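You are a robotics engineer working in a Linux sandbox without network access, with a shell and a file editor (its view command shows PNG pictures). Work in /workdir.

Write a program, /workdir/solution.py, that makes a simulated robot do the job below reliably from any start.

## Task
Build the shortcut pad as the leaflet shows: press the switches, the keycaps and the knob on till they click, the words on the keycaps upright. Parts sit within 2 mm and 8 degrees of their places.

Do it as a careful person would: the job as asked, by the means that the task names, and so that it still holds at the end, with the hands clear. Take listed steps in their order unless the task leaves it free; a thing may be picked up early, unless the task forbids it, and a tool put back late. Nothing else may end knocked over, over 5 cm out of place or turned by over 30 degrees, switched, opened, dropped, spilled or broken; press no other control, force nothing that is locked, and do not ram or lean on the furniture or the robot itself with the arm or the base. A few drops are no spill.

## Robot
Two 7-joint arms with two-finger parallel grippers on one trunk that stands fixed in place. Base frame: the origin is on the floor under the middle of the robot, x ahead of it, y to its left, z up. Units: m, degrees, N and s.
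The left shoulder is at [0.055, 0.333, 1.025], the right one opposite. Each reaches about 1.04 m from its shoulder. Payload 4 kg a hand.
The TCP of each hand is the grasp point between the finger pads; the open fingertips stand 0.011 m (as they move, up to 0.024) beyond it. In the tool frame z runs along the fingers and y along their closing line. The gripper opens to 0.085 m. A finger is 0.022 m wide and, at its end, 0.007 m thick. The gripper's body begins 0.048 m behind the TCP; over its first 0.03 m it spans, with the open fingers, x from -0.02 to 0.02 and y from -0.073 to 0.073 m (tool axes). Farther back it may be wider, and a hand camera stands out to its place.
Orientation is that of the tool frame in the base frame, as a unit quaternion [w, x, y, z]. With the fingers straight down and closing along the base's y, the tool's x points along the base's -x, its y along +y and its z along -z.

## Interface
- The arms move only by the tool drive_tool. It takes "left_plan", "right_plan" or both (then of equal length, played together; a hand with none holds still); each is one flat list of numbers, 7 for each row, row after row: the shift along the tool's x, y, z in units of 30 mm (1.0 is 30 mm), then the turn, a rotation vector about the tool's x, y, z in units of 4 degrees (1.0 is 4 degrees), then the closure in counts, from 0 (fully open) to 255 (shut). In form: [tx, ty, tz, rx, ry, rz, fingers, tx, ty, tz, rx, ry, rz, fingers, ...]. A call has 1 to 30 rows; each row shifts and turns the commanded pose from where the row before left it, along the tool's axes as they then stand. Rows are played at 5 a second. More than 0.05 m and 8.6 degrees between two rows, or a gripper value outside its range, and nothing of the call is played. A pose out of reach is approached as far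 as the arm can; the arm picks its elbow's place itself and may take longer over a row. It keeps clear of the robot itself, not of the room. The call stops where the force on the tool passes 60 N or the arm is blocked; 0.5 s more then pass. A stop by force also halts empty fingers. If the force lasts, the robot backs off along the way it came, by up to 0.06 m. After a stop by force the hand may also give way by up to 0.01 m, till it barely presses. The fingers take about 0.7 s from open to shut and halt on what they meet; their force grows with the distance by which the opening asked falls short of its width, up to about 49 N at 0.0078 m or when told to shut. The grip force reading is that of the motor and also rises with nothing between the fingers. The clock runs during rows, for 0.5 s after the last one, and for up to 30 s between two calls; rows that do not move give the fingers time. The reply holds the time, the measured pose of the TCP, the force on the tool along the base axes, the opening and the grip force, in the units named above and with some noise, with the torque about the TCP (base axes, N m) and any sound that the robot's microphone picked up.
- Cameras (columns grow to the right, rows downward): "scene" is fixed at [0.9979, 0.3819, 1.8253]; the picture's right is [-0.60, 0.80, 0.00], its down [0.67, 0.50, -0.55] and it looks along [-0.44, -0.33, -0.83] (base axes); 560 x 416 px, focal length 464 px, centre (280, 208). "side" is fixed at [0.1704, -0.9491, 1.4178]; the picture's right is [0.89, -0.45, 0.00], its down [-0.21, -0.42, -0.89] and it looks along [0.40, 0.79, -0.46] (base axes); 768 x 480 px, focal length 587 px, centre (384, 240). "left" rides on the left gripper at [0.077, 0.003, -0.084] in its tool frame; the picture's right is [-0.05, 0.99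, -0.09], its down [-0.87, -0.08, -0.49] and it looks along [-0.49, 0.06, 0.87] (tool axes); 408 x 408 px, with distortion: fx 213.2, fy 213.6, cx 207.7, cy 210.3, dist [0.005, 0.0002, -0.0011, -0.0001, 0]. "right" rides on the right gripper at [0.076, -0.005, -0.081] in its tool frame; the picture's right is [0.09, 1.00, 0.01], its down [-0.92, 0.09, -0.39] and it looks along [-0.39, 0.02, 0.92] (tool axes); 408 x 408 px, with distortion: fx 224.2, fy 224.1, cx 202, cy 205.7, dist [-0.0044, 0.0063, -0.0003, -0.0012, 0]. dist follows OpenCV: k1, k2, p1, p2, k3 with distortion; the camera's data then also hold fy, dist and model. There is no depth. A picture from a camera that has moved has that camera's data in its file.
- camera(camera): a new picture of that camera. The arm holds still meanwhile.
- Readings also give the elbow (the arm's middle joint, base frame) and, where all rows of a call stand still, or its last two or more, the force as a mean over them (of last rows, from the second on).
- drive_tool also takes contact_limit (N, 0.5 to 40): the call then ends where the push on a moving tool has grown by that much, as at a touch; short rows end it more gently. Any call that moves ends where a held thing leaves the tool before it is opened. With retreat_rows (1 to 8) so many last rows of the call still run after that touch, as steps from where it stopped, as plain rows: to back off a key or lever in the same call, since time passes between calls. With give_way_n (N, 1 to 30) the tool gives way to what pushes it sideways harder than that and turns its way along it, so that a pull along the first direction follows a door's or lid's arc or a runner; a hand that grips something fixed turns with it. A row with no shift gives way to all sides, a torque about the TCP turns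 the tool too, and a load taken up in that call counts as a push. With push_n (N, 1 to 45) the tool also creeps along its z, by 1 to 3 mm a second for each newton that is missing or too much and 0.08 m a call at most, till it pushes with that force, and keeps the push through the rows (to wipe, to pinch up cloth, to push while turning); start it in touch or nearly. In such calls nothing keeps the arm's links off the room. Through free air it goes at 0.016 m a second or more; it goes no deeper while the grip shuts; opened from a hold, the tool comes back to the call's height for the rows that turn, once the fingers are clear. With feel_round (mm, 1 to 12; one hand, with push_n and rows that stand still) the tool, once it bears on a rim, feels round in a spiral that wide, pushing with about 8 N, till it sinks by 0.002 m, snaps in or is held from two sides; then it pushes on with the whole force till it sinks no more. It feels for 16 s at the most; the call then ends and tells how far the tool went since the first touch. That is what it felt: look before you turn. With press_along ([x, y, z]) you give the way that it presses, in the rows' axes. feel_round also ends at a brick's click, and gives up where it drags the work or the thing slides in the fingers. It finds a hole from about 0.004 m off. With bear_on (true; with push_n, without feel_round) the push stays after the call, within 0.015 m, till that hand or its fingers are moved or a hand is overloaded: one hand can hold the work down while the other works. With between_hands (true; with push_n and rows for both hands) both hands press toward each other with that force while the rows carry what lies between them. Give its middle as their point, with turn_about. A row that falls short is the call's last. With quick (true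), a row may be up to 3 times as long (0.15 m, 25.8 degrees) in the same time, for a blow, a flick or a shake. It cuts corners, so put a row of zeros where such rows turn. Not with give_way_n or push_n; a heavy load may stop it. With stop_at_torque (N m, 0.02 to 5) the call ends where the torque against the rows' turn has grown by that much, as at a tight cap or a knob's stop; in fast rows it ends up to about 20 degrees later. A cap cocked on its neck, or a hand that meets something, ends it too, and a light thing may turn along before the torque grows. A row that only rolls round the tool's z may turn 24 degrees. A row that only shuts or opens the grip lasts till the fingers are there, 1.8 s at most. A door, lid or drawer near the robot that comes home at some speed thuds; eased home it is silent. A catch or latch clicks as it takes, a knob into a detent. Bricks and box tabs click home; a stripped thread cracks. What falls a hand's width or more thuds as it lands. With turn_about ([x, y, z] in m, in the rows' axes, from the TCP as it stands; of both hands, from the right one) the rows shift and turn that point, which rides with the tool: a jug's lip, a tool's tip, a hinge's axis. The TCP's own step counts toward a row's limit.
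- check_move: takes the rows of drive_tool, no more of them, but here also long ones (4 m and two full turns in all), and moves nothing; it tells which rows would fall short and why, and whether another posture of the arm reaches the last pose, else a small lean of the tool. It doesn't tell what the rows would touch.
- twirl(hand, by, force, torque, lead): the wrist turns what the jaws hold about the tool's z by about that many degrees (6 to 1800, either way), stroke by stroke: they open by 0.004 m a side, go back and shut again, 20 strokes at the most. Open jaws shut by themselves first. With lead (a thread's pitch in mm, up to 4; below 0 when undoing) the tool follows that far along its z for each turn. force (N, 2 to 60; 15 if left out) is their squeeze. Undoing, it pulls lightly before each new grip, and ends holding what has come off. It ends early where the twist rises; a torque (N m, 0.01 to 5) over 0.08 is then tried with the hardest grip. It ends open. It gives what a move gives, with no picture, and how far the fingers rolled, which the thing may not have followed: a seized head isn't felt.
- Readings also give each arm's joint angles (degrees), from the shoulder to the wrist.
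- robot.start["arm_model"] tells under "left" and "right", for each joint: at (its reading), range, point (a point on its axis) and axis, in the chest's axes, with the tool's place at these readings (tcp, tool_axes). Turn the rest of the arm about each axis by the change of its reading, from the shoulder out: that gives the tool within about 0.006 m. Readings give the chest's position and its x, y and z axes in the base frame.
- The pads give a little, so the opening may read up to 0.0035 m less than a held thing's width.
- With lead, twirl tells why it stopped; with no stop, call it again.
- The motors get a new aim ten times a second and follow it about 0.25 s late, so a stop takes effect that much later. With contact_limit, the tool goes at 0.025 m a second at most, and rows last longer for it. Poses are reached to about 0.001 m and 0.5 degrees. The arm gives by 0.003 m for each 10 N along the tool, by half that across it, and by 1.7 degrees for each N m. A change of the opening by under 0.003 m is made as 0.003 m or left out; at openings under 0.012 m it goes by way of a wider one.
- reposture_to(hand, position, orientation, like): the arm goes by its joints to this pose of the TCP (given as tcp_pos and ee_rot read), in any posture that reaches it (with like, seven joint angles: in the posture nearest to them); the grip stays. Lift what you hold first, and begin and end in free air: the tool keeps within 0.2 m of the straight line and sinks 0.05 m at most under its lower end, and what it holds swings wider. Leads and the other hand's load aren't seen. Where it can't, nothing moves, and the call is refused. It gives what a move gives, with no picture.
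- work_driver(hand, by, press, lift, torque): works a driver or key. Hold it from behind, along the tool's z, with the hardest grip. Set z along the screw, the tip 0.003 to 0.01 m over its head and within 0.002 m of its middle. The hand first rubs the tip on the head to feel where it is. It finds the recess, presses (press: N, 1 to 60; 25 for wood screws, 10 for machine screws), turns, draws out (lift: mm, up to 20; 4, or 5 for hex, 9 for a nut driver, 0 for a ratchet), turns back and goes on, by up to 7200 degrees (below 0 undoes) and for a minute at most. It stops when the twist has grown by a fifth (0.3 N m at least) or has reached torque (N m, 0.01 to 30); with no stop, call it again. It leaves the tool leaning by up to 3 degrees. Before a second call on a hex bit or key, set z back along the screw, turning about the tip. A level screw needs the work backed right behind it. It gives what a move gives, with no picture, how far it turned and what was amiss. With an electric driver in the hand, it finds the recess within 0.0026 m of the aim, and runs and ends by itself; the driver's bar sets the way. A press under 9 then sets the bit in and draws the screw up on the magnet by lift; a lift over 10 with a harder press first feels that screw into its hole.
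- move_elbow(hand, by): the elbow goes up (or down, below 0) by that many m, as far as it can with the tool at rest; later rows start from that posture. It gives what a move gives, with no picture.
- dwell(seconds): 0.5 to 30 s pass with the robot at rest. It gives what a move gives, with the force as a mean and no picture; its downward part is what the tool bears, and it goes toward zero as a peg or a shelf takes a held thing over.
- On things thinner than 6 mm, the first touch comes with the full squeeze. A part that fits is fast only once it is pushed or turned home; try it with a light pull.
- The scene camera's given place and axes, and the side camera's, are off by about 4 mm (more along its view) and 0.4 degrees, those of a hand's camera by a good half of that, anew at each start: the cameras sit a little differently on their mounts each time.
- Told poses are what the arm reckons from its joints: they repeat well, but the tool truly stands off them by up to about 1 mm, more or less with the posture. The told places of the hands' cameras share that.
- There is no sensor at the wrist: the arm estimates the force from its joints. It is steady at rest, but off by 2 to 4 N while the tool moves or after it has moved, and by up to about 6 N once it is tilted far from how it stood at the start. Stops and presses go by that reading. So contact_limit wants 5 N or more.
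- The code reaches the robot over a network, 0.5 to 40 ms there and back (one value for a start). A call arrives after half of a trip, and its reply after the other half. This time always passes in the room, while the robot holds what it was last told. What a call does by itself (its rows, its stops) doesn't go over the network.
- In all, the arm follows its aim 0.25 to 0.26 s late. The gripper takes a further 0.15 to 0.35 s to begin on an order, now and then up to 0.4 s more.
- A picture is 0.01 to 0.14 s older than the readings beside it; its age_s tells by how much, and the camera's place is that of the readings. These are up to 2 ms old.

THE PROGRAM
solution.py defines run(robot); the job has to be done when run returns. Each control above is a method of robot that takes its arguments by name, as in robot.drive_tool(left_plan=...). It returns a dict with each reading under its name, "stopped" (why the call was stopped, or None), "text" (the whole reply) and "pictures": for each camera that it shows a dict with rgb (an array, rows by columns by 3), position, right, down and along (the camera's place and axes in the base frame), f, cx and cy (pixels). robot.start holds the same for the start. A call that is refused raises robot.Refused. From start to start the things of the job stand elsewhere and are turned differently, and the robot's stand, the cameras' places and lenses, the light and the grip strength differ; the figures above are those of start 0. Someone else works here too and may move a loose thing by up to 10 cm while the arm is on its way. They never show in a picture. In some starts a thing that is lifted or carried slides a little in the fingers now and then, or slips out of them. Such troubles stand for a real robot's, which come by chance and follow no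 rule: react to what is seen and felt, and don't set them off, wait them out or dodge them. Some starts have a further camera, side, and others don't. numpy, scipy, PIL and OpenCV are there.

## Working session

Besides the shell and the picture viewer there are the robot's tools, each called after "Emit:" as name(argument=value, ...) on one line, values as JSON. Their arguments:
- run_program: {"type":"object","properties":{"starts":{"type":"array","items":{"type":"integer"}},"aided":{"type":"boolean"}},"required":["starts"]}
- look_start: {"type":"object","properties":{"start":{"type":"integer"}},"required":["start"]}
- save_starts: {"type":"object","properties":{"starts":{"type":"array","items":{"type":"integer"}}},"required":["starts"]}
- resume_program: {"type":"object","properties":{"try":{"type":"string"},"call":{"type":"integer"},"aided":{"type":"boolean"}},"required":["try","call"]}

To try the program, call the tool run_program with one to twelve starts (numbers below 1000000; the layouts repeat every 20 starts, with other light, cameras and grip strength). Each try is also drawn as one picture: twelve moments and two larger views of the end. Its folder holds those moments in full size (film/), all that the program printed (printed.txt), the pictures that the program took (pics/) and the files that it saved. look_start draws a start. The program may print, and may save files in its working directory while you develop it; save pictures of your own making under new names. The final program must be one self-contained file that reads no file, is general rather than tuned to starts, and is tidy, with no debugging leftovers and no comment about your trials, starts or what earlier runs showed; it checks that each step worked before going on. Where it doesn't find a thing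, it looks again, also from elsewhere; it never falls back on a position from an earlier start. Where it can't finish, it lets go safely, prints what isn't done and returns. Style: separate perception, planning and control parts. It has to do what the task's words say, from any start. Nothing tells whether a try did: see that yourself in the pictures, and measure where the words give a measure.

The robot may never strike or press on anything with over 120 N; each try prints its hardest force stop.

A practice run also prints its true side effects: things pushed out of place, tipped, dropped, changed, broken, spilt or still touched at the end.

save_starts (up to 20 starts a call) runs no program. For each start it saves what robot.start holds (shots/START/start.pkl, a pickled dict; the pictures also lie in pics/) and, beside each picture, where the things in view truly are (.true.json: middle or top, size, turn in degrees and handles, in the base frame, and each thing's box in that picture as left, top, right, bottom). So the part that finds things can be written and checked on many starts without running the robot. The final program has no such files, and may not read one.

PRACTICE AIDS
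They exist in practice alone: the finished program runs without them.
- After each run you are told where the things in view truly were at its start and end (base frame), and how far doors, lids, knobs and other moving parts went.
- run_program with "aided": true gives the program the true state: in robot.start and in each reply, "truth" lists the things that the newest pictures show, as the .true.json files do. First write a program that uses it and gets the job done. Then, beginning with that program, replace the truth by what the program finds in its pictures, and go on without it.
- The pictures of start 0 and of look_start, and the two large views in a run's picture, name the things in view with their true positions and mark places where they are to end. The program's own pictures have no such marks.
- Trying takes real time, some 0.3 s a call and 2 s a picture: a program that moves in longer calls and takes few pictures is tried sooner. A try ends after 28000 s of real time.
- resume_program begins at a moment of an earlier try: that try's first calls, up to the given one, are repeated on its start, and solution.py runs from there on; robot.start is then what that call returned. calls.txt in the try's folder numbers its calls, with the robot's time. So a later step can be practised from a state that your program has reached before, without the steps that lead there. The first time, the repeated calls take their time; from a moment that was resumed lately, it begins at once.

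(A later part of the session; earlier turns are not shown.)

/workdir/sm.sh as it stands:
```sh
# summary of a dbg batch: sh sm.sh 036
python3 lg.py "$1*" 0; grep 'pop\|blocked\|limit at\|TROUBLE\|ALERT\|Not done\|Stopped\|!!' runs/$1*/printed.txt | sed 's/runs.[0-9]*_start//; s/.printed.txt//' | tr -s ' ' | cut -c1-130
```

Emit:
run_program(starts=[61400,62401,63402,64403,65404,66405,67406,68407,69408,70409])

```text
start 61400: the program ran to its end; ended at 671 s after 456 calls; force stops 0; side effects: none; picture: runs/041_start61400/film.png
truly, at the start (base frame, m): shortcut pad case middle [0.582, 0.119, 0.875], turned -79.0 degrees; key switch middle [0.66, -0.029, 0.872], turned -116.0 degrees; key switch middle [0.65, -0.086, 0.872], turned -177.0 degrees; key switch middle [0.677, -0.125, 0.872], turned -42.0 degrees; key switch middle [0.612, -0.074, 0.872], turned -35.0 degrees; key switch middle [0.586, -0.099, 0.872], turned -81.0 degrees; key switch middle [0.622, -0.155, 0.872], turned -106.0 degrees; blue keycap middle [0.566, 0.458, 0.869], turned -102.0 degrees; green keycap middle [0.631, 0.371, 0.869], turned 143.0 degrees; yellow keycap middle [0.567, 0.397, 0.869], turned -88.0 degrees; white keycap middle [0.582, 0.361, 0.869], turned -41.0 degrees; red keycap middle [0.621, 0.423, 0.869], turned 100.0 degrees; purple keycap middle [0.538, 0.426, 0.869], turned 147.0 degrees; volume knob middle [0.613, 0.329, 0.872], turned 114.0 degrees; shortcut pad leaflet middle [0.679, -0.429, 1.001], turned -83.0 degrees; keycap tray middle [0.599, 0.391, 0.874], turned -64.0 degrees
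truly, at the end (base frame, m): shortcut pad case middle [0.574, 0.123, 0.875], turned -79.0 degrees; key switch middle [0.595, 0.112, 0.882], turned -169.0 degrees; key switch middle [0.581, 0.185, 0.882], turned -169.0 degrees; key switch middle [0.552, 0.142, 0.882], turned 101.0 degrees; key switch middle [0.588, 0.149, 0.882], turned -79.0 degrees; key switch middle [0.545, 0.178, 0.882], turned 101.0 degrees; key switch middle [0.558, 0.105, 0.882], turned 101.0 degrees; blue keycap middle [0.581, 0.185, 0.893], turned -78.0 degrees; green keycap middle [0.588, 0.149, 0.893], turned -79.0 degrees; yellow keycap middle [0.595, 0.112, 0.893], turned -79.0 degrees; white keycap middle [0.545, 0.178, 0.893], turned -77.0 degrees; red keycap middle [0.552, 0.142, 0.893], turned -79.0 degrees; purple keycap middle [0.558, 0.105, 0.893], turned -79.0 degrees; volume knob middle [0.585, 0.064, 0.89], turned 124.0 degrees; shortcut pad leaflet middle [0.679, -0.429, 1.001], turned -83.0 degrees; keycap tray middle [0.599, 0.391, 0.874], turned -64.0 degrees
All the parts are pressed on.

start 62401: the program ran to its end; ended at 608 s after 407 calls; force stops 0; side effects: none; picture: runs/041_start62401/film.png
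truly, at the start (base frame, m): shortcut pad case middle [0.647, 0.02, 0.866], turned -67.0 degrees; key switch middle [0.711, -0.162, 0.863], turned -173.0 degrees; key switch middle [0.727, -0.195, 0.863], turned 7.0 degrees; key switch middle [0.723, -0.261, 0.863], turned 14.0 degrees; key switch middle [0.654, -0.171, 0.863], turned -173.0 degrees; key switch middle [0.67, -0.224, 0.863], turned -23.0 degrees; key switch middle [0.664, -0.262, 0.863], turned -25.0 degrees; blue keycap middle [0.539, 0.235, 0.859], turned 117.0 degrees; green keycap middle [0.509, 0.332, 0.859], turned -119.0 degrees; yellow keycap middle [0.558, 0.29, 0.859], turned 82.0 degrees; white keycap middle [0.582, 0.32, 0.859], turned -133.0 degrees; red keycap middle [0.579, 0.246, 0.859], turned 155.0 degrees; purple keycap middle [0.524, 0.268, 0.859], turned -26.0 degrees; volume knob middle [0.57, 0.196, 0.862], turned 63.0 degrees; keycap tray middle [0.559, 0.247, 0.864], turned -72.0 degrees; switch tray middle [0.694, -0.199, 0.865], turned -70.0 degrees
truly, at the end (base frame, m): shortcut pad case middle [0.649, 0.018, 0.866], turned -68.0 degrees; key switch middle [0.658, 0.046, 0.873], turned 112.0 degrees; key switch middle [0.609, 0.066, 0.873], turned 22.0 degrees; key switch middle [0.637, -0.002, 0.873], turned -158.0 degrees; key switch middle [0.672, 0.012, 0.873], turned -158.0 degrees; key switch middle [0.644, 0.08, 0.873], turned -68.0 degrees; key switch middle [0.623, 0.032, 0.873], turned -157.0 degrees; blue keycap middle [0.644, 0.08, 0.883], turned -67.0 degrees; green keycap middle [0.658, 0.046, 0.883], turned -68.0 degrees; yellow keycap middle [0.672, 0.012, 0.883], turned -68.0 degrees; white keycap middle [0.609, 0.066, 0.883], turned -68.0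 degrees; red keycap middle [0.623, 0.032, 0.883], turned -68.0 degrees; purple keycap middle [0.637, -0.002, 0.883], turned -67.0 degrees; volume knob middle [0.672, -0.038, 0.881], turned -5.0 degrees
truly, parts that move: hot air gun trigger slides from 0 (shut) to 9 (open) mm: -0 at the start, -0 to -0 on the way, -0 at the end
All the parts are pressed on.

start 63402: the program ran to its end; ended at 597 s after 433 calls; force stops 0; side effects: none; picture: runs/041_start63402/film.png
truly, at the start (base frame, m): shortcut pad case middle [0.627, 0.136, 0.869], turned -76.0 degrees; key switch middle [0.705, -0.019, 0.865], turned -82.0 degrees; key switch middle [0.712, -0.07, 0.865], turned -82.0 degrees; key switch middle [0.72, -0.122, 0.865], turned -82.0 degrees; key switch middle [0.658, -0.026, 0.865], turned -82.0 degrees; key switch middle [0.665, -0.077, 0.865], turned -82.0 degrees; key switch middle [0.672, -0.129, 0.865], turned -82.0 degrees; blue keycap middle [0.566, 0.397, 0.862], turned -76.0 degrees; green keycap middle [0.602, 0.457, 0.862], turned -76.0 degrees; yellow keycap middle [0.579, 0.35, 0.862], turned -76.0 degrees; white keycap middle [0.626, 0.362, 0.862], turned -76.0 degrees; red keycap middle [0.614, 0.409, 0.862], turned -76.0 degrees; purple keycap middle [0.554, 0.445, 0.862], turned -76.0 degrees; volume knob middle [0.618, 0.304, 0.865], turned -76.0 degrees; switch tray middle [0.691, -0.074, 0.868], turned -82.0 degrees; keycap tray middle [0.6, 0.375, 0.868], turned -76.0 degrees
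truly, at the end (base frame, m): shortcut pad case middle [0.628, 0.136, 0.869], turned -76.0 degrees; key switch middle [0.631, 0.198, 0.876], turned -75.0 degrees; key switch middle [0.649, 0.127, 0.876], turned -75.0 degrees; key switch middle [0.604, 0.153, 0.876], turned -76.0 degrees; key switch middle [0.64, 0.162, 0.876], turned -76.0 degrees; key switch middle [0.595, 0.189, 0.876], turned -76.0 degrees; key switch middle [0.613, 0.117, 0.876], turned -76.0 degrees; blue keycap middle [0.631, 0.198, 0.886], turned -76.0 degrees; green keycap middle [0.64, 0.162, 0.886], turned -76.0 degrees; yellow keycap middle [0.649, 0.127, 0.886], turned -76.0 degrees; white keycap middle [0.595, 0.189, 0.886], turned -76.0 degrees; red keycap middle [0.604, 0.153, 0.886], turned -76.0 degrees; purple keycap middle [0.613, 0.117, 0.886], turned -76.0 degrees; volume knob middle [0.642, 0.077, 0.883], turned -60.0 degrees; keycap tray middle [0.6, 0.375, 0.868], turned -76.0 degrees
All the parts are pressed on.

start 64403: the program ran to its end; ended at 600 s after 414 calls; force stops 0; side effects: none; picture: runs/041_start64403/film.png
truly, at the start (base frame, m): shortcut pad case middle [0.63, -0.137, 0.875], turned -92.0 degrees; key switch middle [0.648, -0.351, 0.872], turned -150.0 degrees; key switch middle [0.639, -0.387, 0.872], turned 34.0 degrees; key switch middle [0.589, -0.43, 0.872], turned -5.0 degrees; key switch middle [0.613, -0.321, 0.872], turned 80.0 degrees; key switch middle [0.589, -0.366, 0.872], turned 48.0 degrees; key switch middle [0.543, -0.398, 0.872], turned -145.0 degrees; blue keycap middle [0.726, 0.174, 0.869], turned -29.0 degrees; green keycap middle [0.661, 0.126, 0.869], turned 46.0 degrees; yellow keycap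 middle [0.674, 0.081, 0.869], turned 32.0 degrees; white keycap middle [0.714, 0.122, 0.869], turned -67.0 degrees; red keycap middle [0.671, 0.183, 0.869], turned 5.0 degrees; purple keycap middle [0.724, 0.089, 0.869], turned 107.0 degrees; volume knob middle [0.671, 0.015, 0.872], turned -144.0 degrees; switch tray middle [0.612, -0.369, 0.875], turned -123.0 degrees; rechargeable battery middle [0.719, -0.397, 0.884], turned -97.0 degrees
truly, at the end (base frame, m): shortcut pad case middle [0.629, -0.137, 0.875], turned -92.0 degrees; key switch middle [0.613, -0.076, 0.882], turned -92.0 degrees; key switch middle [0.612, -0.113, 0.882], turned -2.0 degrees; key switch middle [0.611, -0.15, 0.882], turned -92.0 degrees; key switch middle [0.648, -0.151, 0.882], turned 88.0 degrees; key switch middle [0.65, -0.078, 0.882], turned 88.0 degrees; key switch middle [0.649, -0.115, 0.882], turned -92.0 degrees; blue keycap middle [0.65, -0.078, 0.892], turned -91.0 degrees; green keycap middle [0.649, -0.115, 0.892], turned -92.0 degrees; yellow keycap middle [0.648, -0.151, 0.892], turned -92.0 degrees; white keycap middle [0.613, -0.076, 0.892], turned -92.0 degrees; red keycap middle [0.612, -0.113, 0.892], turned -91.0 degrees; purple keycap middle [0.611, -0.15, 0.892], turned -92.0 degrees; volume knob middle [0.628, -0.197, 0.89], turned -175.0 degrees; switch tray middle [0.612, -0.369, 0.875], turned -123.0 degrees; shortcut pad leaflet middle [0.552, -0.712, 0.983], turned -98.0 degrees
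All the parts are pressed on.

start 65404: the program ran to its end; ended at 655 s after 449 calls; force stops 0; side effects: none; picture: runs/041_start65404/film.png
truly, at the start (base frame, m): 
truly, at the end (base frame, m): shortcut pad case middle [0.513, -0.049, 0.877], turned -108.0 degrees; key switch middle [0.515, 0.014, 0.884], turned -18.0 degrees; key switch middle [0.538, -0.033, 0.884], turned 72.0 degrees; key switch middle [0.491, -0.057, 0.884], turned -108.0 degrees; key switch middle [0.503, -0.021, 0.884], turned 72.0 degrees; key switch middle [0.527, -0.068, 0.884], turned -108.0 degrees; key switch middle [0.55, 0.002, 0.884], turned -108.0 degrees; blue keycap middle [0.55, 0.002, 0.894], turned -109.0 degrees; green keycap middle [0.538, -0.033, 0.894], turned -109.0 degrees; yellow keycap middle [0.527, -0.068, 0.894], turned -109.0 degrees; white keycap middle [0.515, 0.014, 0.894], turned -108.0 degrees; red keycap middle [0.503, -0.021, 0.894], turned -108.0 degrees; purple keycap middle [0.491, -0.057, 0.894], turned -108.0 degrees; volume knob middle [0.495, -0.106, 0.891], turned 156.0 degrees; shortcut pad leaflet middle [0.455, -0.591, 0.993], turned -98.0 degrees; switch tray middle [0.543, -0.262, 0.877], turned -86.0 degrees
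All the parts are pressed on.

start 66405: the program ran to its end; ended at 718 s after 478 calls; force stops 0; side effects: none; picture: runs/041_start66405/film.png
truly, at the start (base frame, m): shortcut pad case middle [0.68, 0.149, 0.873], turned -81.0 degrees; key switch middle [0.714, -0.014, 0.87], turned -130.0 degrees; key switch middle [0.686, -0.065, 0.87], turned 179.0 degrees; key switch middle [0.693, -0.115, 0.87], turned 57.0 degrees; key switch middle [0.658, -0.041, 0.87], turned 84.0 degrees; key switch middle [0.656, -0.098, 0.87], turned 109.0 degrees; key switch middle [0.657, -0.146, 0.87], turned -75.0 degrees; blue keycap middle [0.576, 0.461, 0.866], turned 131.0 degrees; green keycap middle [0.598, 0.428, 0.866], turned -100.0 degrees; yellow keycap middle [0.656, 0.382, 0.866], turned -31.0 degrees; white keycap middle [0.679, 0.416, 0.866], turned 94.0 degrees; red keycap middle [0.608, 0.333, 0.866], turned -17.0 degrees; purple keycap middle [0.665, 0.467, 0.866], turned -60.0 degrees; volume knob middle [0.631, 0.294, 0.869], turned -102.0 degrees; keycap tray middle [0.641, 0.386, 0.871], turned -80.0 degrees; switch tray middle [0.679, -0.073, 0.873], turned -86.0 degrees
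truly, at the end (base frame, m): shortcut pad case middle [0.68, 0.147, 0.873], turned -82.0 degrees; key switch middle [0.7, 0.136, 0.88], turned -83.0 degrees; key switch middle [0.696, 0.172, 0.88], turned -173.0 degrees; key switch middle [0.654, 0.204, 0.88], turned 97.0 degrees; key switch middle [0.691, 0.209, 0.88], turned 98.0 degrees; key switch middle [0.659, 0.168, 0.88], turned -173.0 degrees; key switch middle [0.664, 0.131, 0.88], turned 8.0 degrees; blue keycap middle [0.691, 0.209, 0.89], turned -83.0 degrees; green keycap middle [0.696, 0.172, 0.89], turned -82.0 degrees; yellow keycap middle [0.7, 0.136, 0.89], turned -82.0 degrees; white keycap middle [0.654, 0.204, 0.89], turned -82.0 degrees; red keycap middle [0.659, 0.167, 0.89], turned -83.0 degrees; purple keycap middle [0.664, 0.131, 0.89], turned -82.0 degrees; volume knob middle [0.688, 0.088, 0.888], turned -64.0 degrees
truly, parts that move: hot air gun trigger slides from 0 (shut) to 9 (open) mm: -0 at the start, -0 to -0 on the way, -0 at the end
All the parts are pressed on.

start 67406: the program ran to its end; ended at 578 s after 393 calls; force stops 0; side effects: none; picture: runs/041_start67406/film.png
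truly, at the start (base frame, m): shortcut pad case middle [0.6, -0.121, 0.873], turned -96.0 degrees; key switch middle [0.635, -0.28, 0.87], turned 169.0 degrees; key switch middle [0.608, -0.322, 0.87], turned -100.0 degrees; key switch middle [0.581, -0.4, 0.87], turned -28.0 degrees; key switch middle [0.567, -0.261, 0.87], turned -144.0 degrees; key switch middle [0.557, -0.304, 0.87], turned -171.0 degrees; key switch middle [0.529, -0.35, 0.87], turned 166.0 degrees; blue keycap middle [0.592, 0.107, 0.867], turned 46.0 degrees; green keycap middle [0.673, 0.12, 0.867], turned -52.0 degrees; yellow keycap middle [0.605, 0.179, 0.867], turned 85.0 degrees; white keycap middle [0.654, 0.073, 0.867], turned -161.0 degrees; red keycap middle [0.673, 0.186, 0.867], turned -116.0 degrees; purple keycap middle [0.624, 0.137, 0.867], turned -105.0 degrees; volume knob middle [0.609, 0.04, 0.87], turned 69.0 degrees; switch tray middle [0.574, -0.337, 0.871], turned -119.0 degrees; rechargeable battery middle [0.671, -0.391, 0.882], turned -111.0 degrees
truly, at the end (base frame, m): shortcut pad case middle [0.599, -0.122, 0.873], turned -96.0 degrees; key switch middle [0.587, -0.061, 0.88], turned 84.0 degrees; key switch middle [0.616, -0.138, 0.88], turned -96.0 degrees; key switch middle [0.583, -0.098, 0.88], turned -95.0 degrees; key switch middle [0.62, -0.101, 0.88], turned -96.0 degrees; key switch middle [0.624, -0.065, 0.88], turned 174.0 degrees; key switch middle [0.579, -0.134, 0.88], turned 174.0 degrees; blue keycap middle [0.624, -0.065, 0.89], turned -96.0 degrees; green keycap middle [0.62, -0.101, 0.89], turned -96.0 degrees; yellow keycap middle [0.616, -0.138, 0.89], turned -95.0 degrees; white keycap middle [0.587, -0.061, 0.89], turned -96.0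 degrees; red keycap middle [0.583, -0.098, 0.89], turned -95.0 degrees; purple keycap middle [0.579, -0.134, 0.89], turned -96.0 degrees; volume knob middle [0.593, -0.182, 0.888], turned 33.0 degrees; shortcut pad leaflet middle [0.482, -0.664, 0.99], turned -102.0 degrees; switch tray middle [0.574, -0.337, 0.871], turned -119.0 degrees
All the parts are pressed on.

start 68407: the program ran to its end; ended at 634 s after 434 calls; force stops 0; side effects: none; picture: runs/041_start68407/film.png
truly, at the start (base frame, m): shortcut pad case middle [0.566, 0.09, 0.882], turned -60.0 degrees; key switch middle [0.612, -0.079, 0.879], turned 117.0 degrees; key switch middle [0.62, -0.122, 0.879], turned -86.0 degrees; key switch middle [0.62, -0.163, 0.879], turned -27.0 degrees; key switch middle [0.566, -0.074, 0.879], turned -145.0 degrees; key switch middle [0.573, -0.105, 0.879], turned 99.0 degrees; key switch middle [0.563, -0.156, 0.879], turned -12.0 degrees; blue keycap middle [0.475, 0.407, 0.876], turned 40.0 degrees; green keycap middle [0.461, 0.319, 0.876], turned 138.0 degrees; yellow keycap middle [0.471, 0.361, 0.876], turned 159.0 degrees; white keycap middle [0.495, 0.333, 0.876], turned 124.0 degrees; red keycap middle [0.4, 0.392, 0.876], turned -62.0 degrees; purple keycap middle [0.418, 0.332, 0.876], turned -17.0 degrees; volume knob middle [0.503, 0.286, 0.879], turned -117.0 degrees; keycap tray middle [0.471, 0.335, 0.882], turned -60.0 degrees; sleeved wire on its holder middle [0.654, 0.293, 0.876], turned -81.0 degrees
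truly, at the end (base frame, m): shortcut pad case middle [0.567, 0.09, 0.882], turned -60.0 degrees; key switch middle [0.522, 0.133, 0.889], turned 120.0 degrees; key switch middle [0.554, 0.151, 0.889], turned -60.0 degrees; key switch middle [0.54, 0.101, 0.889], turned 29.0 degrees; key switch middle [0.572, 0.119, 0.889], turned -61.0 degrees; key switch middle [0.59, 0.087, 0.889], turned 119.0 degrees; key switch middle [0.558, 0.068, 0.889], turned -150.0 degrees; blue keycap middle [0.554, 0.151, 0.9], turned -60.0 degrees; green keycap middle [0.572, 0.119, 0.9], turned -61.0 degrees; yellow keycap middle [0.59, 0.087, 0.9], turned -60.0 degrees; white keycap middle [0.522, 0.133, 0.9], turned -61.0 degrees; red keycap middle [0.54, 0.101, 0.9], turned -60.0 degrees; purple keycap middle [0.558, 0.068, 0.9], turned -61.0 degrees; volume knob middle [0.597, 0.038, 0.897], turned -177.0 degrees; keycap tray middle [0.471, 0.335, 0.882], turned -60.0 degrees; shortcut pad leaflet middle [0.685, -0.431, 1.002], turned -73.0 degrees
truly, parts that move: hot air gun trigger slides from 0 (shut) to 9 (open) mm: -0 at the start, -0 to -0 on the way, -0 at the end
All the parts are pressed on.

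start 69408: the program ran to its end; ended at 571 s after 389 calls; force stops 0; side effects: none; picture: runs/041_start69408/film.png
truly, at the start (base frame, m): shortcut pad case middle [0.573, -0.033, 0.882], turned -72.0 degrees; key switch middle [0.598, -0.182, 0.878], turned 141.0 degrees; key switch middle [0.627, -0.24, 0.878], turned 60.0 degrees; key switch middle [0.594, -0.279, 0.878], turned -174.0 degrees; key switch middle [0.558, -0.208, 0.878], turned 73.0 degrees; key switch middle [0.569, -0.256, 0.878], turned 64.0 degrees; key switch middle [0.543, -0.307, 0.878], turned 179.0 degrees; blue keycap middle [0.594, 0.238, 0.875], turned 106.0 degrees; green keycap middle [0.551, 0.233, 0.875], turned 79.0 degrees; yellow keycap middle [0.623, 0.192, 0.875], turned -19.0 degrees; white keycap middle [0.564, 0.279, 0.875], turned 46.0 degrees; red keycap middle [0.573, 0.179, 0.875], turned -15.0 degrees; purple keycap middle [0.62, 0.298, 0.875], turned -40.0 degrees; volume knob middle [0.592, 0.139, 0.878], turned -152.0 degrees; keycap tray middle [0.595, 0.217, 0.88], turned -83.0 degrees; switch tray middle [0.588, -0.247, 0.88], turned -92.0 degrees
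truly, at the end (base frame, m): shortcut pad case middle [0.573, -0.035, 0.882], turned -72.0 degrees; key switch middle [0.573, 0.028, 0.889], turned 108.0 degrees; key switch middle [0.595, -0.042, 0.889], turned 108.0 degrees; key switch middle [0.584, -0.007, 0.889], turned -162.0 degrees; key switch middle [0.56, -0.054, 0.889], turned 108.0 degrees; key switch middle [0.537, 0.017, 0.889], turned 108.0 degrees; key switch middle [0.549, -0.018, 0.889], turned 108.0 degrees; blue keycap middle [0.573, 0.028, 0.899], turned -72.0 degrees; green keycap middle [0.584, -0.007, 0.899], turned -72.0 degrees; yellow keycap middle [0.595, -0.042, 0.899], turned -72.0 degrees; white keycap middle [0.537, 0.017, 0.899], turned -72.0 degrees; red keycap middle [0.549, -0.018, 0.899], turned -72.0 degrees; purple keycap middle [0.56, -0.054, 0.899], turned -72.0 degrees; volume knob middle [0.592, -0.092, 0.896], turned -165.0 degrees; shortcut pad leaflet middle [0.599, -0.589, 1.008], turned -92.0 degrees
All the parts are pressed on.

start 70409: the program ran to its end; ended at 647 s after 451 calls; force stops 0; side effects: none; picture: runs/041_start70409/film.png
truly, at the start (base frame, m): shortcut pad case middle [0.502, -0.108, 0.866], turned -81.0 degrees; key switch middle [0.563, -0.243, 0.863], turned 77.0 degrees; key switch middle [0.542, -0.31, 0.863], turned 28.0 degrees; key switch middle [0.536, -0.369, 0.863], turned 173.0 degrees; key switch middle [0.498, -0.249, 0.863], turned 90.0 degrees; key switch middle [0.506, -0.307, 0.863], turned 91.0 degrees; key switch middle [0.497, -0.343, 0.863], turned 29.0 degrees; blue keycap middle [0.56, 0.23, 0.86], turned -158.0 degrees; green keycap middle [0.509, 0.159, 0.86], turned 6.0 degrees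; yellow keycap middle [0.568, 0.113, 0.86], turned -33.0 degrees; white keycap middle [0.505, 0.118, 0.86], turned 171.0 degrees; red keycap middle [0.509, 0.207, 0.86], turned 109.0 degrees; purple keycap middle [0.55, 0.188, 0.86], turned 16.0 degrees; volume knob middle [0.567, 0.052, 0.863], turned 28.0 degrees; keycap tray middle [0.546, 0.144, 0.866], turned -77.0 degrees; sleeved wire on its holder middle [0.684, 0.003, 0.86], turned -145.0 degrees
truly, at the end (base frame, m): shortcut pad case middle [0.497, -0.102, 0.866], turned -81.0 degrees; key switch middle [0.481, -0.119, 0.873], turned 99.0 degrees; key switch middle [0.475, -0.082, 0.873], turned 9.0 degrees; key switch middle [0.469, -0.046, 0.873], turned 99.0 degrees; key switch middle [0.506, -0.04, 0.873], turned 9.0 degrees; key switch middle [0.512, -0.076, 0.873], turned 99.0 degrees; key switch middle [0.518, -0.113, 0.873], turned 9.0 degrees; blue keycap middle [0.506, -0.04, 0.884], turned -80.0 degrees; green keycap middle [0.512, -0.076, 0.884], turned -81.0 degrees; yellow keycap middle [0.518, -0.113, 0.884], turned -81.0 degrees; white keycap middle [0.469, -0.046, 0.884], turned -80.0 degrees; red keycap middle [0.475, -0.082, 0.884], turned -81.0 degrees; purple keycap middle [0.481, -0.119, 0.884], turned -81.0 degrees; volume knob middle [0.507, -0.161, 0.881], turned 7.0 degrees; shortcut pad leaflet middle [0.499, -0.646, 0.99], turned -97.0 degrees; switch tray middle [0.531, -0.305, 0.865], turned -86.0 degrees
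All the parts are pressed on.
```

```bash
cd /workdir && grep . runs/041*/printed.txt | sed 's/runs.[0-9]*_start//; s/.printed.txt//' | cut -c1-140
```

```text
61400:All the parts are pressed on.
62401:All the parts are pressed on.
63402:All the parts are pressed on.
64403:All the parts are pressed on.
65404:All the parts are pressed on.
66405:All the parts are pressed on.
67406:All the parts are pressed on.
68407:All the parts are pressed on.
69408:All the parts are pressed on.
70409:All the parts are pressed on.
```

```bash
cd /workdir && md5sum solution.py final_a.py.txt && wc -l solution.py && ls runs | tail -15
```

```text
46cddf9725e1aef09ff94b88e280b844  solution.py
46cddf9725e1aef09ff94b88e280b844  final_a.py.txt
1861 solution.py
040_start50219
040_start51303
040_start52305
040_start53311
040_start54306
041_start61400
041_start62401
041_start63402
041_start64403
041_start65404
041_start66405
041_start67406
041_start68407
041_start69408
041_start70409
```

Emit:
run_program(starts=[71410,72411,73412,74413,75414,76415,77416,78417,79418,80419])

```text
start 71410: the program ran to its end; ended at 552 s after 389 calls; force stops 0; side effects: none; picture: runs/042_start71410/film.png
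truly, at the start (base frame, m): shortcut pad case middle [0.546, -0.067, 0.869], turned -74.0 degrees; key switch middle [0.62, -0.22, 0.865], turned -40.0 degrees; key switch middle [0.601, -0.269, 0.865], turned -136.0 degrees; key switch middle [0.596, -0.322, 0.865], turned 4.0 degrees; key switch middle [0.545, -0.215, 0.865], turned -98.0 degrees; key switch middle [0.54, -0.273, 0.865], turned -83.0 degrees; key switch middle [0.553, -0.315, 0.865], turned 61.0 degrees; blue keycap middle [0.57, 0.197, 0.862], turned -27.0 degrees; green keycap middle [0.527, 0.245, 0.862], turned -83.0 degrees; yellow keycap middle [0.57, 0.253, 0.862], turned 65.0 degrees; white keycap middle [0.596, 0.171, 0.862], turned 152.0 degrees; red keycap middle [0.517, 0.193, 0.862], turned -112.0 degrees; purple keycap middle [0.552, 0.145, 0.862], turned -36.0 degrees; volume knob middle [0.556, 0.092, 0.865], turned -97.0 degrees; keycap tray middle [0.567, 0.175, 0.867], turned -86.0 degrees; switch tray middle [0.587, -0.281, 0.867], turned -89.0 degrees
truly, at the end (base frame, m): shortcut pad case middle [0.552, -0.071, 0.869], turned -74.0 degrees; key switch middle [0.573, -0.079, 0.876], turned -74.0 degrees; key switch middle [0.538, -0.089, 0.876], turned -164.0 degrees; key switch middle [0.527, -0.054, 0.876], turned 16.0 degrees; key switch middle [0.563, -0.043, 0.876], turned -164.0 degrees; key switch middle [0.553, -0.008, 0.876], turned -74.0 degrees; key switch middle [0.517, -0.018, 0.876], turned 106.0 degrees; blue keycap middle [0.553, -0.008, 0.886], turned -74.0 degrees; green keycap middle [0.563, -0.043, 0.886], turned -74.0 degrees; yellow keycap middle [0.573, -0.079, 0.886], turned -74.0 degrees; white keycap middle [0.517, -0.018, 0.886], turned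 -74.0 degrees; red keycap middle [0.527, -0.054, 0.886], turned -74.0 degrees; purple keycap middle [0.538, -0.089, 0.886], turned -74.0 degrees; volume knob middle [0.568, -0.128, 0.883], turned -111.0 degrees; shortcut pad leaflet middle [0.616, -0.626, 0.992], turned -88.0 degrees
All the parts are pressed on.

start 72411: the program ran to its end; ended at 728 s after 477 calls; force stops 0; side effects: none; picture: runs/042_start72411/film.png
truly, at the start (base frame, m): shortcut pad case middle [0.667, -0.127, 0.881], turned -112.0 degrees; key switch middle [0.619, -0.3, 0.878], turned 119.0 degrees; key switch middle [0.629, -0.337, 0.878], turned -145.0 degrees; key switch middle [0.606, -0.375, 0.878], turned -115.0 degrees; key switch middle [0.581, -0.291, 0.878], turned 74.0 degrees; key switch middle [0.571, -0.34, 0.878], turned -3.0 degrees; key switch middle [0.57, -0.371, 0.878], turned -103.0 degrees; blue keycap middle [0.632, 0.158, 0.874], turned 116.0 degrees; green keycap middle [0.628, 0.238, 0.874], turned 144.0 degrees; yellow keycap middle [0.579, 0.247, 0.874], turned -167.0 degrees; white keycap middle [0.664, 0.119, 0.874], turned 149.0 degrees; red keycap middle [0.598, 0.098, 0.874], turned -41.0 degrees; purple keycap middle [0.58, 0.17, 0.874], turned -97.0 degrees; volume knob middle [0.641, 0.082, 0.877], turned 72.0 degrees; switch tray middle [0.6, -0.333, 0.881], turned -107.0 degrees
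truly, at the end (base frame, m): shortcut pad case middle [0.666, -0.126, 0.881], turned -112.0 degrees; key switch middle [0.706, -0.078, 0.888], turned 158.0 degrees; key switch middle [0.692, -0.112, 0.888], turned 158.0 degrees; key switch middle [0.672, -0.064, 0.888], turned -22.0 degrees; key switch middle [0.658, -0.098, 0.888], turned 68.0 degrees; key switch middle [0.678, -0.146, 0.888], turned -112.0 degrees; key switch middle [0.644, -0.133, 0.888], turned 158.0 degrees; blue keycap middle [0.706, -0.078, 0.898], turned -112.0 degrees; green keycap middle [0.692, -0.112, 0.898], turned -112.0 degrees; yellow keycap middle [0.678, -0.146, 0.898], turned -112.0 degrees; white keycap middle [0.672, -0.064, 0.898], turned -112.0 degrees; red keycap middle [0.658, -0.098, 0.898], turned -112.0 degrees; purple keycap middle [0.644, -0.133, 0.898], turned -112.0 degrees; volume knob middle [0.644, -0.182, 0.896], turned 20.0 degrees; shortcut pad leaflet middle [0.554, -0.646, 0.992], turned -94.0 degrees; switch tray middle [0.6, -0.333, 0.881], turned -107.0 degrees
All the parts are pressed on.

start 73412: the program ran to its end; ended at 599 s after 402 calls; force stops 0; side effects: none; picture: runs/042_start73412/film.png
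truly, at the start (base frame, m): shortcut pad case middle [0.57, -0.243, 0.884], turned -130.0 degrees; key switch middle [0.556, -0.41, 0.881], turned 57.0 degrees; key switch middle [0.526, -0.433, 0.881], turned 7.0 degrees; key switch middle [0.499, -0.495, 0.881], turned 11.0 degrees; key switch middle [0.526, -0.378, 0.881], turned 152.0 degrees; key switch middle [0.485, -0.396, 0.881], turned -122.0 degrees; key switch middle [0.442, -0.483, 0.881], turned 1.0 degrees; blue keycap middle [0.597, -0.005, 0.877], turned 134.0 degrees; green keycap middle [0.659, 0.037, 0.877], turned -32.0 degrees; yellow keycap middle [0.65, 0.076, 0.877], turned 127.0 degrees; white keycap middle [0.612, 0.038, 0.877], turned -35.0 degrees; red keycap middle [0.603, 0.115, 0.877], turned -56.0 degrees; purple keycap middle [0.636, -0.014, 0.877], turned -67.0 degrees; volume knob middle [0.608, -0.063, 0.88], turned 102.0 degrees; keycap tray middle [0.625, 0.021, 0.882], turned -96.0 degrees; switch tray middle [0.505, -0.436, 0.884], turned -117.0 degrees
truly, at the end (base frame, m): shortcut pad case middle [0.57, -0.243, 0.884], turned -130.0 degrees; key switch middle [0.575, -0.265, 0.891], turned 140.0 degrees; key switch middle [0.623, -0.209, 0.891], turned 50.0 degrees; key switch middle [0.571, -0.213, 0.891], turned -41.0 degrees; key switch middle [0.599, -0.237, 0.891], turned 140.0 degrees; key switch middle [0.595, -0.185, 0.891], turned -40.0 degrees; key switch middle [0.547, -0.241, 0.891], turned -39.0 degrees; blue keycap middle [0.623, -0.209, 0.901], turned -130.0 degrees; green keycap middle [0.599, -0.237, 0.901], turned -130.0 degrees; yellow keycap middle [0.575, -0.265, 0.901], turned -130.0 degrees; white keycap middle [0.595, -0.185, 0.901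], turned -130.0 degrees; red keycap middle [0.571, -0.213, 0.901], turned -130.0 degrees; purple keycap middle [0.547, -0.241, 0.901], turned -130.0 degrees; volume knob middle [0.531, -0.288, 0.899], turned 126.0 degrees; switch tray middle [0.506, -0.435, 0.884], turned -117.0 degrees; rechargeable battery middle [0.617, -0.491, 0.893], turned -72.0 degrees
All the parts are pressed on.

start 74413: the program ran to its end; ended at 672 s after 461 calls; force stops 0; side effects: none; picture: runs/042_start74413/film.png
truly, at the start (base frame, m): shortcut pad case middle [0.627, -0.028, 0.876], turned -74.0 degrees; key switch middle [0.676, -0.192, 0.872], turned -94.0 degrees; key switch middle [0.673, -0.238, 0.872], turned -94.0 degrees; key switch middle [0.67, -0.284, 0.872], turned -94.0 degrees; key switch middle [0.632, -0.189, 0.872], turned -94.0 degrees; key switch middle [0.628, -0.235, 0.872], turned -94.0 degrees; key switch middle [0.625, -0.281, 0.872], turned -94.0 degrees; blue keycap middle [0.559, 0.236, 0.869], turned -88.0 degrees; green keycap middle [0.609, 0.288, 0.869], turned -88.0 degrees; yellow keycap middle [0.56, 0.186, 0.869], turned -88.0 degrees; white keycap middle [0.612, 0.188, 0.869], turned -88.0 degrees; red keycap middle [0.611, 0.238, 0.869], turned -88.0 degrees; purple keycap middle [0.557, 0.286, 0.869], turned -88.0 degrees; volume knob middle [0.59, 0.132, 0.872], turned -88.0 degrees; keycap tray middle [0.588, 0.207, 0.875], turned -88.0 degrees
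truly, at the end (base frame, m): shortcut pad case middle [0.623, -0.023, 0.876], turned -74.0 degrees; key switch middle [0.634, 0.004, 0.883], turned -74.0 degrees; key switch middle [0.645, -0.031, 0.883], turned -74.0 degrees; key switch middle [0.609, -0.041, 0.883], turned -75.0 degrees; key switch middle [0.624, 0.04, 0.883], turned -74.0 degrees; key switch middle [0.589, 0.03, 0.883], turned -74.0 degrees; key switch middle [0.599, -0.006, 0.883], turned -74.0 degrees; blue keycap middle [0.624, 0.04, 0.893], turned -74.0 degrees; green keycap middle [0.634, 0.004, 0.893], turned -74.0 degrees; yellow keycap middle [0.645, -0.031, 0.893], turned -74.0 degrees; white keycap middle [0.589, 0.03, 0.893], turned -75.0 degrees; red keycap middle [0.599, -0.006, 0.893], turned -74.0 degrees; purple keycap middle [0.609, -0.041, 0.893], turned -74.0 degrees; volume knob middle [0.639, -0.081, 0.89], turned -133.0 degrees
All the parts are pressed on.

start 75414: the program ran to its end; ended at 688 s after 474 calls; force stops 0; side effects: none; picture: runs/042_start75414/film.png
truly, at the start (base frame, m): shortcut pad case middle [0.512, -0.106, 0.881], turned -109.0 degrees; key switch middle [0.524, -0.284, 0.878], turned -80.0 degrees; key switch middle [0.524, -0.32, 0.878], turned -174.0 degrees; key switch middle [0.511, -0.361, 0.878], turned -24.0 degrees; key switch middle [0.471, -0.294, 0.878], turned -166.0 degrees; key switch middle [0.474, -0.349, 0.878], turned 152.0 degrees; key switch middle [0.455, -0.397, 0.878], turned -115.0 degrees; blue keycap middle [0.527, 0.19, 0.875], turned 155.0 degrees; green keycap middle [0.593, 0.222, 0.875], turned -90.0 degrees; yellow keycap middle [0.512, 0.124, 0.875], turned 36.0 degrees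; white keycap middle [0.561, 0.157, 0.875], turned -127.0 degrees; red keycap middle [0.547, 0.231, 0.875], turned -133.0 degrees; purple keycap middle [0.551, 0.093, 0.875], turned -103.0 degrees; volume knob middle [0.499, 0.074, 0.878], turned -50.0 degrees; switch tray middle [0.497, -0.332, 0.88], turned -81.0 degrees; keycap tray middle [0.534, 0.138, 0.881], turned -113.0 degrees
truly, at the end (base frame, m): shortcut pad case middle [0.449, -0.109, 0.881], turned -103.0 degrees; key switch middle [0.464, -0.127, 0.888], turned -103.0 degrees; key switch middle [0.48, -0.055, 0.888], turned -13.0 degrees; key switch middle [0.472, -0.091, 0.888], turned -13.0 degrees; key switch middle [0.428, -0.118, 0.888], turned 167.0 degrees; key switch middle [0.444, -0.046, 0.888], turned -103.0 degrees; key switch middle [0.436, -0.082, 0.888], turned -103.0 degrees; blue keycap middle [0.48, -0.055, 0.898], turned -102.0 degrees; green keycap middle [0.472, -0.091, 0.898], turned -104.0 degrees; yellow keycap middle [0.464, -0.127, 0.898], turned -104.0 degrees; white keycap middle [0.444, -0.046, 0.898], turned -102.0 degrees; red keycap middle [0.436, -0.082, 0.898], turned -103.0 degrees; purple keycap middle [0.428, -0.118, 0.898], turned -103.0 degrees; volume knob middle [0.435, -0.167, 0.896], turned -34.0 degrees; shortcut pad leaflet middle [0.46, -0.67, 0.989], turned -101.0 degrees; switch tray middle [0.497, -0.332, 0.88], turned -81.0 degrees
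All the parts are pressed on.

start 76415: the program ran to its end; ended at 640 s after 448 calls; force stops 0; side effects: none; picture: runs/042_start76415/film.png
truly, at the start (base frame, m): shortcut pad case middle [0.613, -0.202, 0.88], turned -118.0 degrees; key switch middle [0.565, -0.384, 0.877], turned 168.0 degrees; key switch middle [0.591, -0.421, 0.877], turned -69.0 degrees; key switch middle [0.543, -0.469, 0.877], turned -42.0 degrees; key switch middle [0.511, -0.363, 0.877], turned -40.0 degrees; key switch middle [0.529, -0.392, 0.877], turned -54.0 degrees; key switch middle [0.494, -0.451, 0.877], turned 115.0 degrees; blue keycap middle [0.662, 0.094, 0.874], turned 11.0 degrees; green keycap middle [0.624, 0.084, 0.874], turned 13.0 degrees; yellow keycap middle [0.672, 0.044, 0.874], turned -84.0 degrees; white keycap middle [0.607, 0.011, 0.874], turned -160.0 degrees; red keycap middle [0.644, 0.128, 0.874], turned -149.0 degrees; purple keycap middle [0.642, 0.022, 0.874], turned 30.0 degrees; volume knob middle [0.6, -0.041, 0.877], turned 149.0 degrees; keycap tray middle [0.635, 0.037, 0.879], turned -114.0 degrees; sleeved wire on its holder middle [0.82, -0.171, 0.874], turned -108.0 degrees
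truly, at the end (base frame, m): shortcut pad case middle [0.61, -0.203, 0.88], turned -118.0 degrees; key switch middle [0.587, -0.207, 0.887], turned 152.0 degrees; key switch middle [0.619, -0.224, 0.887], turned -117.0 degrees; key switch middle [0.621, -0.142, 0.887], turned -28.0 degrees; key switch middle [0.637, -0.192, 0.887], turned -28.0 degrees; key switch middle [0.654, -0.159, 0.887], turned -28.0 degrees; key switch middle [0.604, -0.174, 0.887], turned 62.0 degrees; blue keycap middle [0.654, -0.159, 0.898], turned -118.0 degrees; green keycap middle [0.637, -0.192, 0.898], turned -118.0 degrees; yellow keycap middle [0.619, -0.224, 0.898], turned -118.0 degrees; white keycap middle [0.621, -0.142, 0.898], turned -118.0 degrees; red keycap middle [0.604, -0.174, 0.898], turned -117.0 degrees; purple keycap middle [0.587, -0.207, 0.898], turned -118.0 degrees; volume knob middle [0.581, -0.256, 0.895], turned 62.0 degrees; switch tray middle [0.552, -0.414, 0.88], turned -106.0 degrees; shortcut pad leaflet middle [0.472, -0.74, 1.003], turned -103.0 degrees
All the parts are pressed on.

start 77416: the program ran to its end; ended at 674 s after 443 calls; force stops 0; side effects: none; picture: runs/042_start77416/film.png
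truly, at the start (base frame, m): shortcut pad case middle [0.644, 0.067, 0.872], turned -85.0 degrees; key switch middle [0.663, -0.1, 0.869], turned -85.0 degrees; key switch middle [0.667, -0.149, 0.869], turned -85.0 degrees; key switch middle [0.671, -0.198, 0.869], turned -85.0 degrees; key switch middle [0.612, -0.104, 0.869], turned -85.0 degrees; key switch middle [0.617, -0.153, 0.869], turned -85.0 degrees; key switch middle [0.621, -0.202, 0.869], turned -85.0 degrees; blue keycap middle [0.573, 0.32, 0.866], turned -77.0 degrees; green keycap middle [0.611, 0.377, 0.866], turned -77.0 degrees; yellow keycap middle [0.583, 0.274, 0.866], turned -77.0 degrees; white keycap middle [0.632, 0.286, 0.866], turned -77.0 degrees; red keycap middle [0.622, 0.332, 0.866], turned -77.0 degrees; purple keycap middle [0.562, 0.366, 0.866], turned -77.0 degrees; volume knob middle [0.621, 0.23, 0.869], turned -77.0 degrees; switch tray middle [0.644, -0.151, 0.871], turned -85.0 degrees; keycap tray middle [0.605, 0.299, 0.872], turned -77.0 degrees
truly, at the end (base frame, m): shortcut pad case middle [0.707, 0.055, 0.872], turned -88.0 degrees; key switch middle [0.726, 0.041, 0.879], turned -88.0 degrees; key switch middle [0.724, 0.078, 0.879], turned -89.0 degrees; key switch middle [0.689, 0.04, 0.879], turned 2.0 degrees; key switch middle [0.723, 0.115, 0.879], turned -88.0 degrees; key switch middle [0.686, 0.114, 0.879], turned 2.0 degrees; key switch middle [0.687, 0.077, 0.879], turned 2.0 degrees; blue keycap middle [0.723, 0.115, 0.889], turned -88.0 degrees; green keycap middle [0.724, 0.078, 0.889], turned -88.0 degrees; yellow keycap middle [0.726, 0.041, 0.889], turned -89.0 degrees; white keycap middle [0.686, 0.114, 0.889], turned -88.0 degrees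; red keycap middle [0.687, 0.077, 0.889], turned -89.0 degrees; purple keycap middle [0.689, 0.04, 0.889], turned -88.0 degrees; volume knob middle [0.709, -0.005, 0.887], turned -74.0 degrees; shortcut pad leaflet middle [0.66, -0.489, 0.995], turned -84.0 degrees
All the parts are pressed on.

start 78417: the program ran to its end; ended at 604 s after 429 calls; force stops 0; side effects: none; picture: runs/042_start78417/film.png
truly, at the start (base frame, m): shortcut pad case middle [0.582, 0.089, 0.868], turned -80.0 degrees; key switch middle [0.647, -0.067, 0.865], turned -84.0 degrees; key switch middle [0.653, -0.116, 0.865], turned -84.0 degrees; key switch middle [0.658, -0.164, 0.865], turned -84.0 degrees; key switch middle [0.601, -0.072, 0.865], turned -84.0 degrees; key switch middle [0.606, -0.121, 0.865], turned -84.0 degrees; key switch middle [0.612, -0.17, 0.865], turned -84.0 degrees; blue keycap middle [0.531, 0.349, 0.861], turned -80.0 degrees; green keycap middle [0.575, 0.406, 0.861], turned -80.0 degrees; yellow keycap middle [0.54, 0.302, 0.861], turned -80.0 degrees; white keycap middle [0.591, 0.311, 0.861], turned -80.0 degrees; red keycap middle [0.583, 0.359, 0.861], turned -80.0 degrees; purple keycap middle [0.523, 0.397, 0.861], turned -80.0 degrees; volume knob middle [0.577, 0.254, 0.864], turned -80.0 degrees; keycap tray middle [0.564, 0.326, 0.866], turned -80.0 degrees; switch tray middle [0.632, -0.118, 0.867], turned -84.0 degrees
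truly, at the end (base frame, m): shortcut pad case middle [0.583, 0.088, 0.868], turned -80.0 degrees; key switch middle [0.597, 0.113, 0.875], turned -80.0 degrees; key switch middle [0.554, 0.143, 0.875], turned -80.0 degrees; key switch middle [0.567, 0.071, 0.875], turned -80.0 degrees; key switch middle [0.591, 0.15, 0.875], turned -80.0 degrees; key switch middle [0.604, 0.077, 0.875], turned -79.0 degrees; key switch middle [0.561, 0.107, 0.875], turned -80.0 degrees; blue keycap middle [0.591, 0.15, 0.885], turned -76.0 degrees; green keycap middle [0.597, 0.113, 0.885], turned -80.0 degrees; yellow keycap middle [0.604, 0.077, 0.885], turned -80.0 degrees; white keycap middle [0.554, 0.143, 0.885], turned -80.0 degrees; red keycap middle [0.561, 0.107, 0.885], turned -80.0 degrees; purple keycap middle [0.567, 0.071, 0.885], turned -80.0 degrees; volume knob middle [0.594, 0.029, 0.883], turned -70.0 degrees; keycap tray middle [0.564, 0.326, 0.866], turned -80.0 degrees
All the parts are pressed on.

start 79418: the program ran to its end; ended at 575 s after 390 calls; force stops 0; side effects: none; picture: runs/042_start79418/film.png
truly, at the start (base frame, m): shortcut pad case middle [0.544, -0.004, 0.867], turned -76.0 degrees; key switch middle [0.613, -0.16, 0.864], turned -133.0 degrees; key switch middle [0.624, -0.195, 0.864], turned -11.0 degrees; key switch middle [0.634, -0.25, 0.864], turned -87.0 degrees; key switch middle [0.561, -0.168, 0.864], turned 82.0 degrees; key switch middle [0.545, -0.201, 0.864], turned 25.0 degrees; key switch middle [0.576, -0.258, 0.864], turned -157.0 degrees; blue keycap middle [0.471, 0.267, 0.861], turned -123.0 degrees; green keycap middle [0.537, 0.343, 0.861], turned 124.0 degrees; yellow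 keycap middle [0.489, 0.313, 0.861], turned -57.0 degrees; white keycap middle [0.541, 0.285, 0.861], turned -171.0 degrees; red keycap middle [0.537, 0.245, 0.861], turned 111.0 degrees; purple keycap middle [0.475, 0.22, 0.861], turned -54.0 degrees; volume knob middle [0.509, 0.171, 0.864], turned -45.0 degrees; keycap tray middle [0.512, 0.254, 0.866], turned -85.0 degrees; switch tray middle [0.589, -0.21, 0.866], turned -91.0 degrees
truly, at the end (base frame, m): shortcut pad case middle [0.544, -0.005, 0.867], turned -76.0 degrees; key switch middle [0.512, 0.049, 0.874], turned -76.0 degrees; key switch middle [0.529, -0.023, 0.874], turned 13.0 degrees; key switch middle [0.556, 0.022, 0.874], turned -77.0 degrees; key switch middle [0.547, 0.058, 0.874], turned 14.0 degrees; key switch middle [0.565, -0.014, 0.874], turned 14.0 degrees; key switch middle [0.52, 0.013, 0.874], turned -166.0 degrees; blue keycap middle [0.547, 0.058, 0.885], turned -76.0 degrees; green keycap middle [0.556, 0.022, 0.885], turned -77.0 degrees; yellow keycap middle [0.565, -0.014, 0.885], turned -77.0 degrees; white keycap middle [0.512, 0.049, 0.885], turned -76.0 degrees; red keycap middle [0.52, 0.013, 0.885], turned -76.0 degrees; purple keycap middle [0.529, -0.023, 0.885], turned -76.0 degrees; volume knob middle [0.558, -0.063, 0.882], turned -93.0 degrees; shortcut pad leaflet middle [0.641, -0.551, 0.987], turned -79.0 degrees; keycap tray middle [0.512, 0.254, 0.866], turned -85.0 degrees
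All the parts are pressed on.

start 80419: the program ran to its end; ended at 613 s after 406 calls; force stops 0; side effects: none; picture: runs/042_start80419/film.png
truly, at the start (base frame, m): shortcut pad case middle [0.591, -0.053, 0.87], turned -108.0 degrees; key switch middle [0.615, -0.2, 0.867], turned -44.0 degrees; key switch middle [0.575, -0.292, 0.867], turned -141.0 degrees; key switch middle [0.586, -0.343, 0.867], turned -62.0 degrees; key switch middle [0.548, -0.207, 0.867], turned -27.0 degrees; key switch middle [0.545, -0.253, 0.867], turned -62.0 degrees; key switch middle [0.519, -0.321, 0.867], turned -121.0 degrees; blue keycap middle [0.63, 0.172, 0.863], turned -155.0 degrees; green keycap middle [0.641, 0.287, 0.863], turned 140.0 degrees; yellow keycap middle [0.565, 0.181, 0.863], turned 161.0 degrees; white keycap middle [0.54, 0.288, 0.863], turned 175.0 degrees; red keycap middle [0.633, 0.248, 0.863], turned -136.0 degrees; purple keycap middle [0.579, 0.225, 0.863], turned 174.0 degrees; volume knob middle [0.617, 0.114, 0.866], turned 52.0 degrees; keycap tray middle [0.603, 0.211, 0.868], turned -82.0 degrees; switch tray middle [0.572, -0.27, 0.87], turned -103.0 degrees
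truly, at the end (base frame, m): shortcut pad case middle [0.592, -0.053, 0.87], turned -107.0 degrees; key switch middle [0.592, 0.01, 0.877], turned -17.0 degrees; key switch middle [0.627, -0.001, 0.877], turned -107.0 degrees; key switch middle [0.581, -0.026, 0.877], turned -18.0 degrees; key switch middle [0.616, -0.037, 0.877], turned 72.0 degrees; key switch middle [0.605, -0.072, 0.877], turned -108.0 degrees; key switch middle [0.57, -0.061, 0.877], turned -107.0 degrees; blue keycap middle [0.627, -0.001, 0.887], turned -107.0 degrees; green keycap middle [0.616, -0.037, 0.887], turned -108.0 degrees; yellow keycap middle [0.605, -0.072, 0.887], turned -107.0 degrees; white keycap middle [0.592, 0.01, 0.887], turned -107.0 degrees; red keycap middle [0.581, -0.026, 0.887], turned -108.0 degrees; purple keycap middle [0.57, -0.061, 0.887], turned -107.0 degrees; volume knob middle [0.574, -0.11, 0.884], turned 94.0 degrees; shortcut pad leaflet middle [0.527, -0.603, 0.985], turned -96.0 degrees; switch tray middle [0.572, -0.27, 0.87], turned -103.0 degrees
All the parts are pressed on.
```

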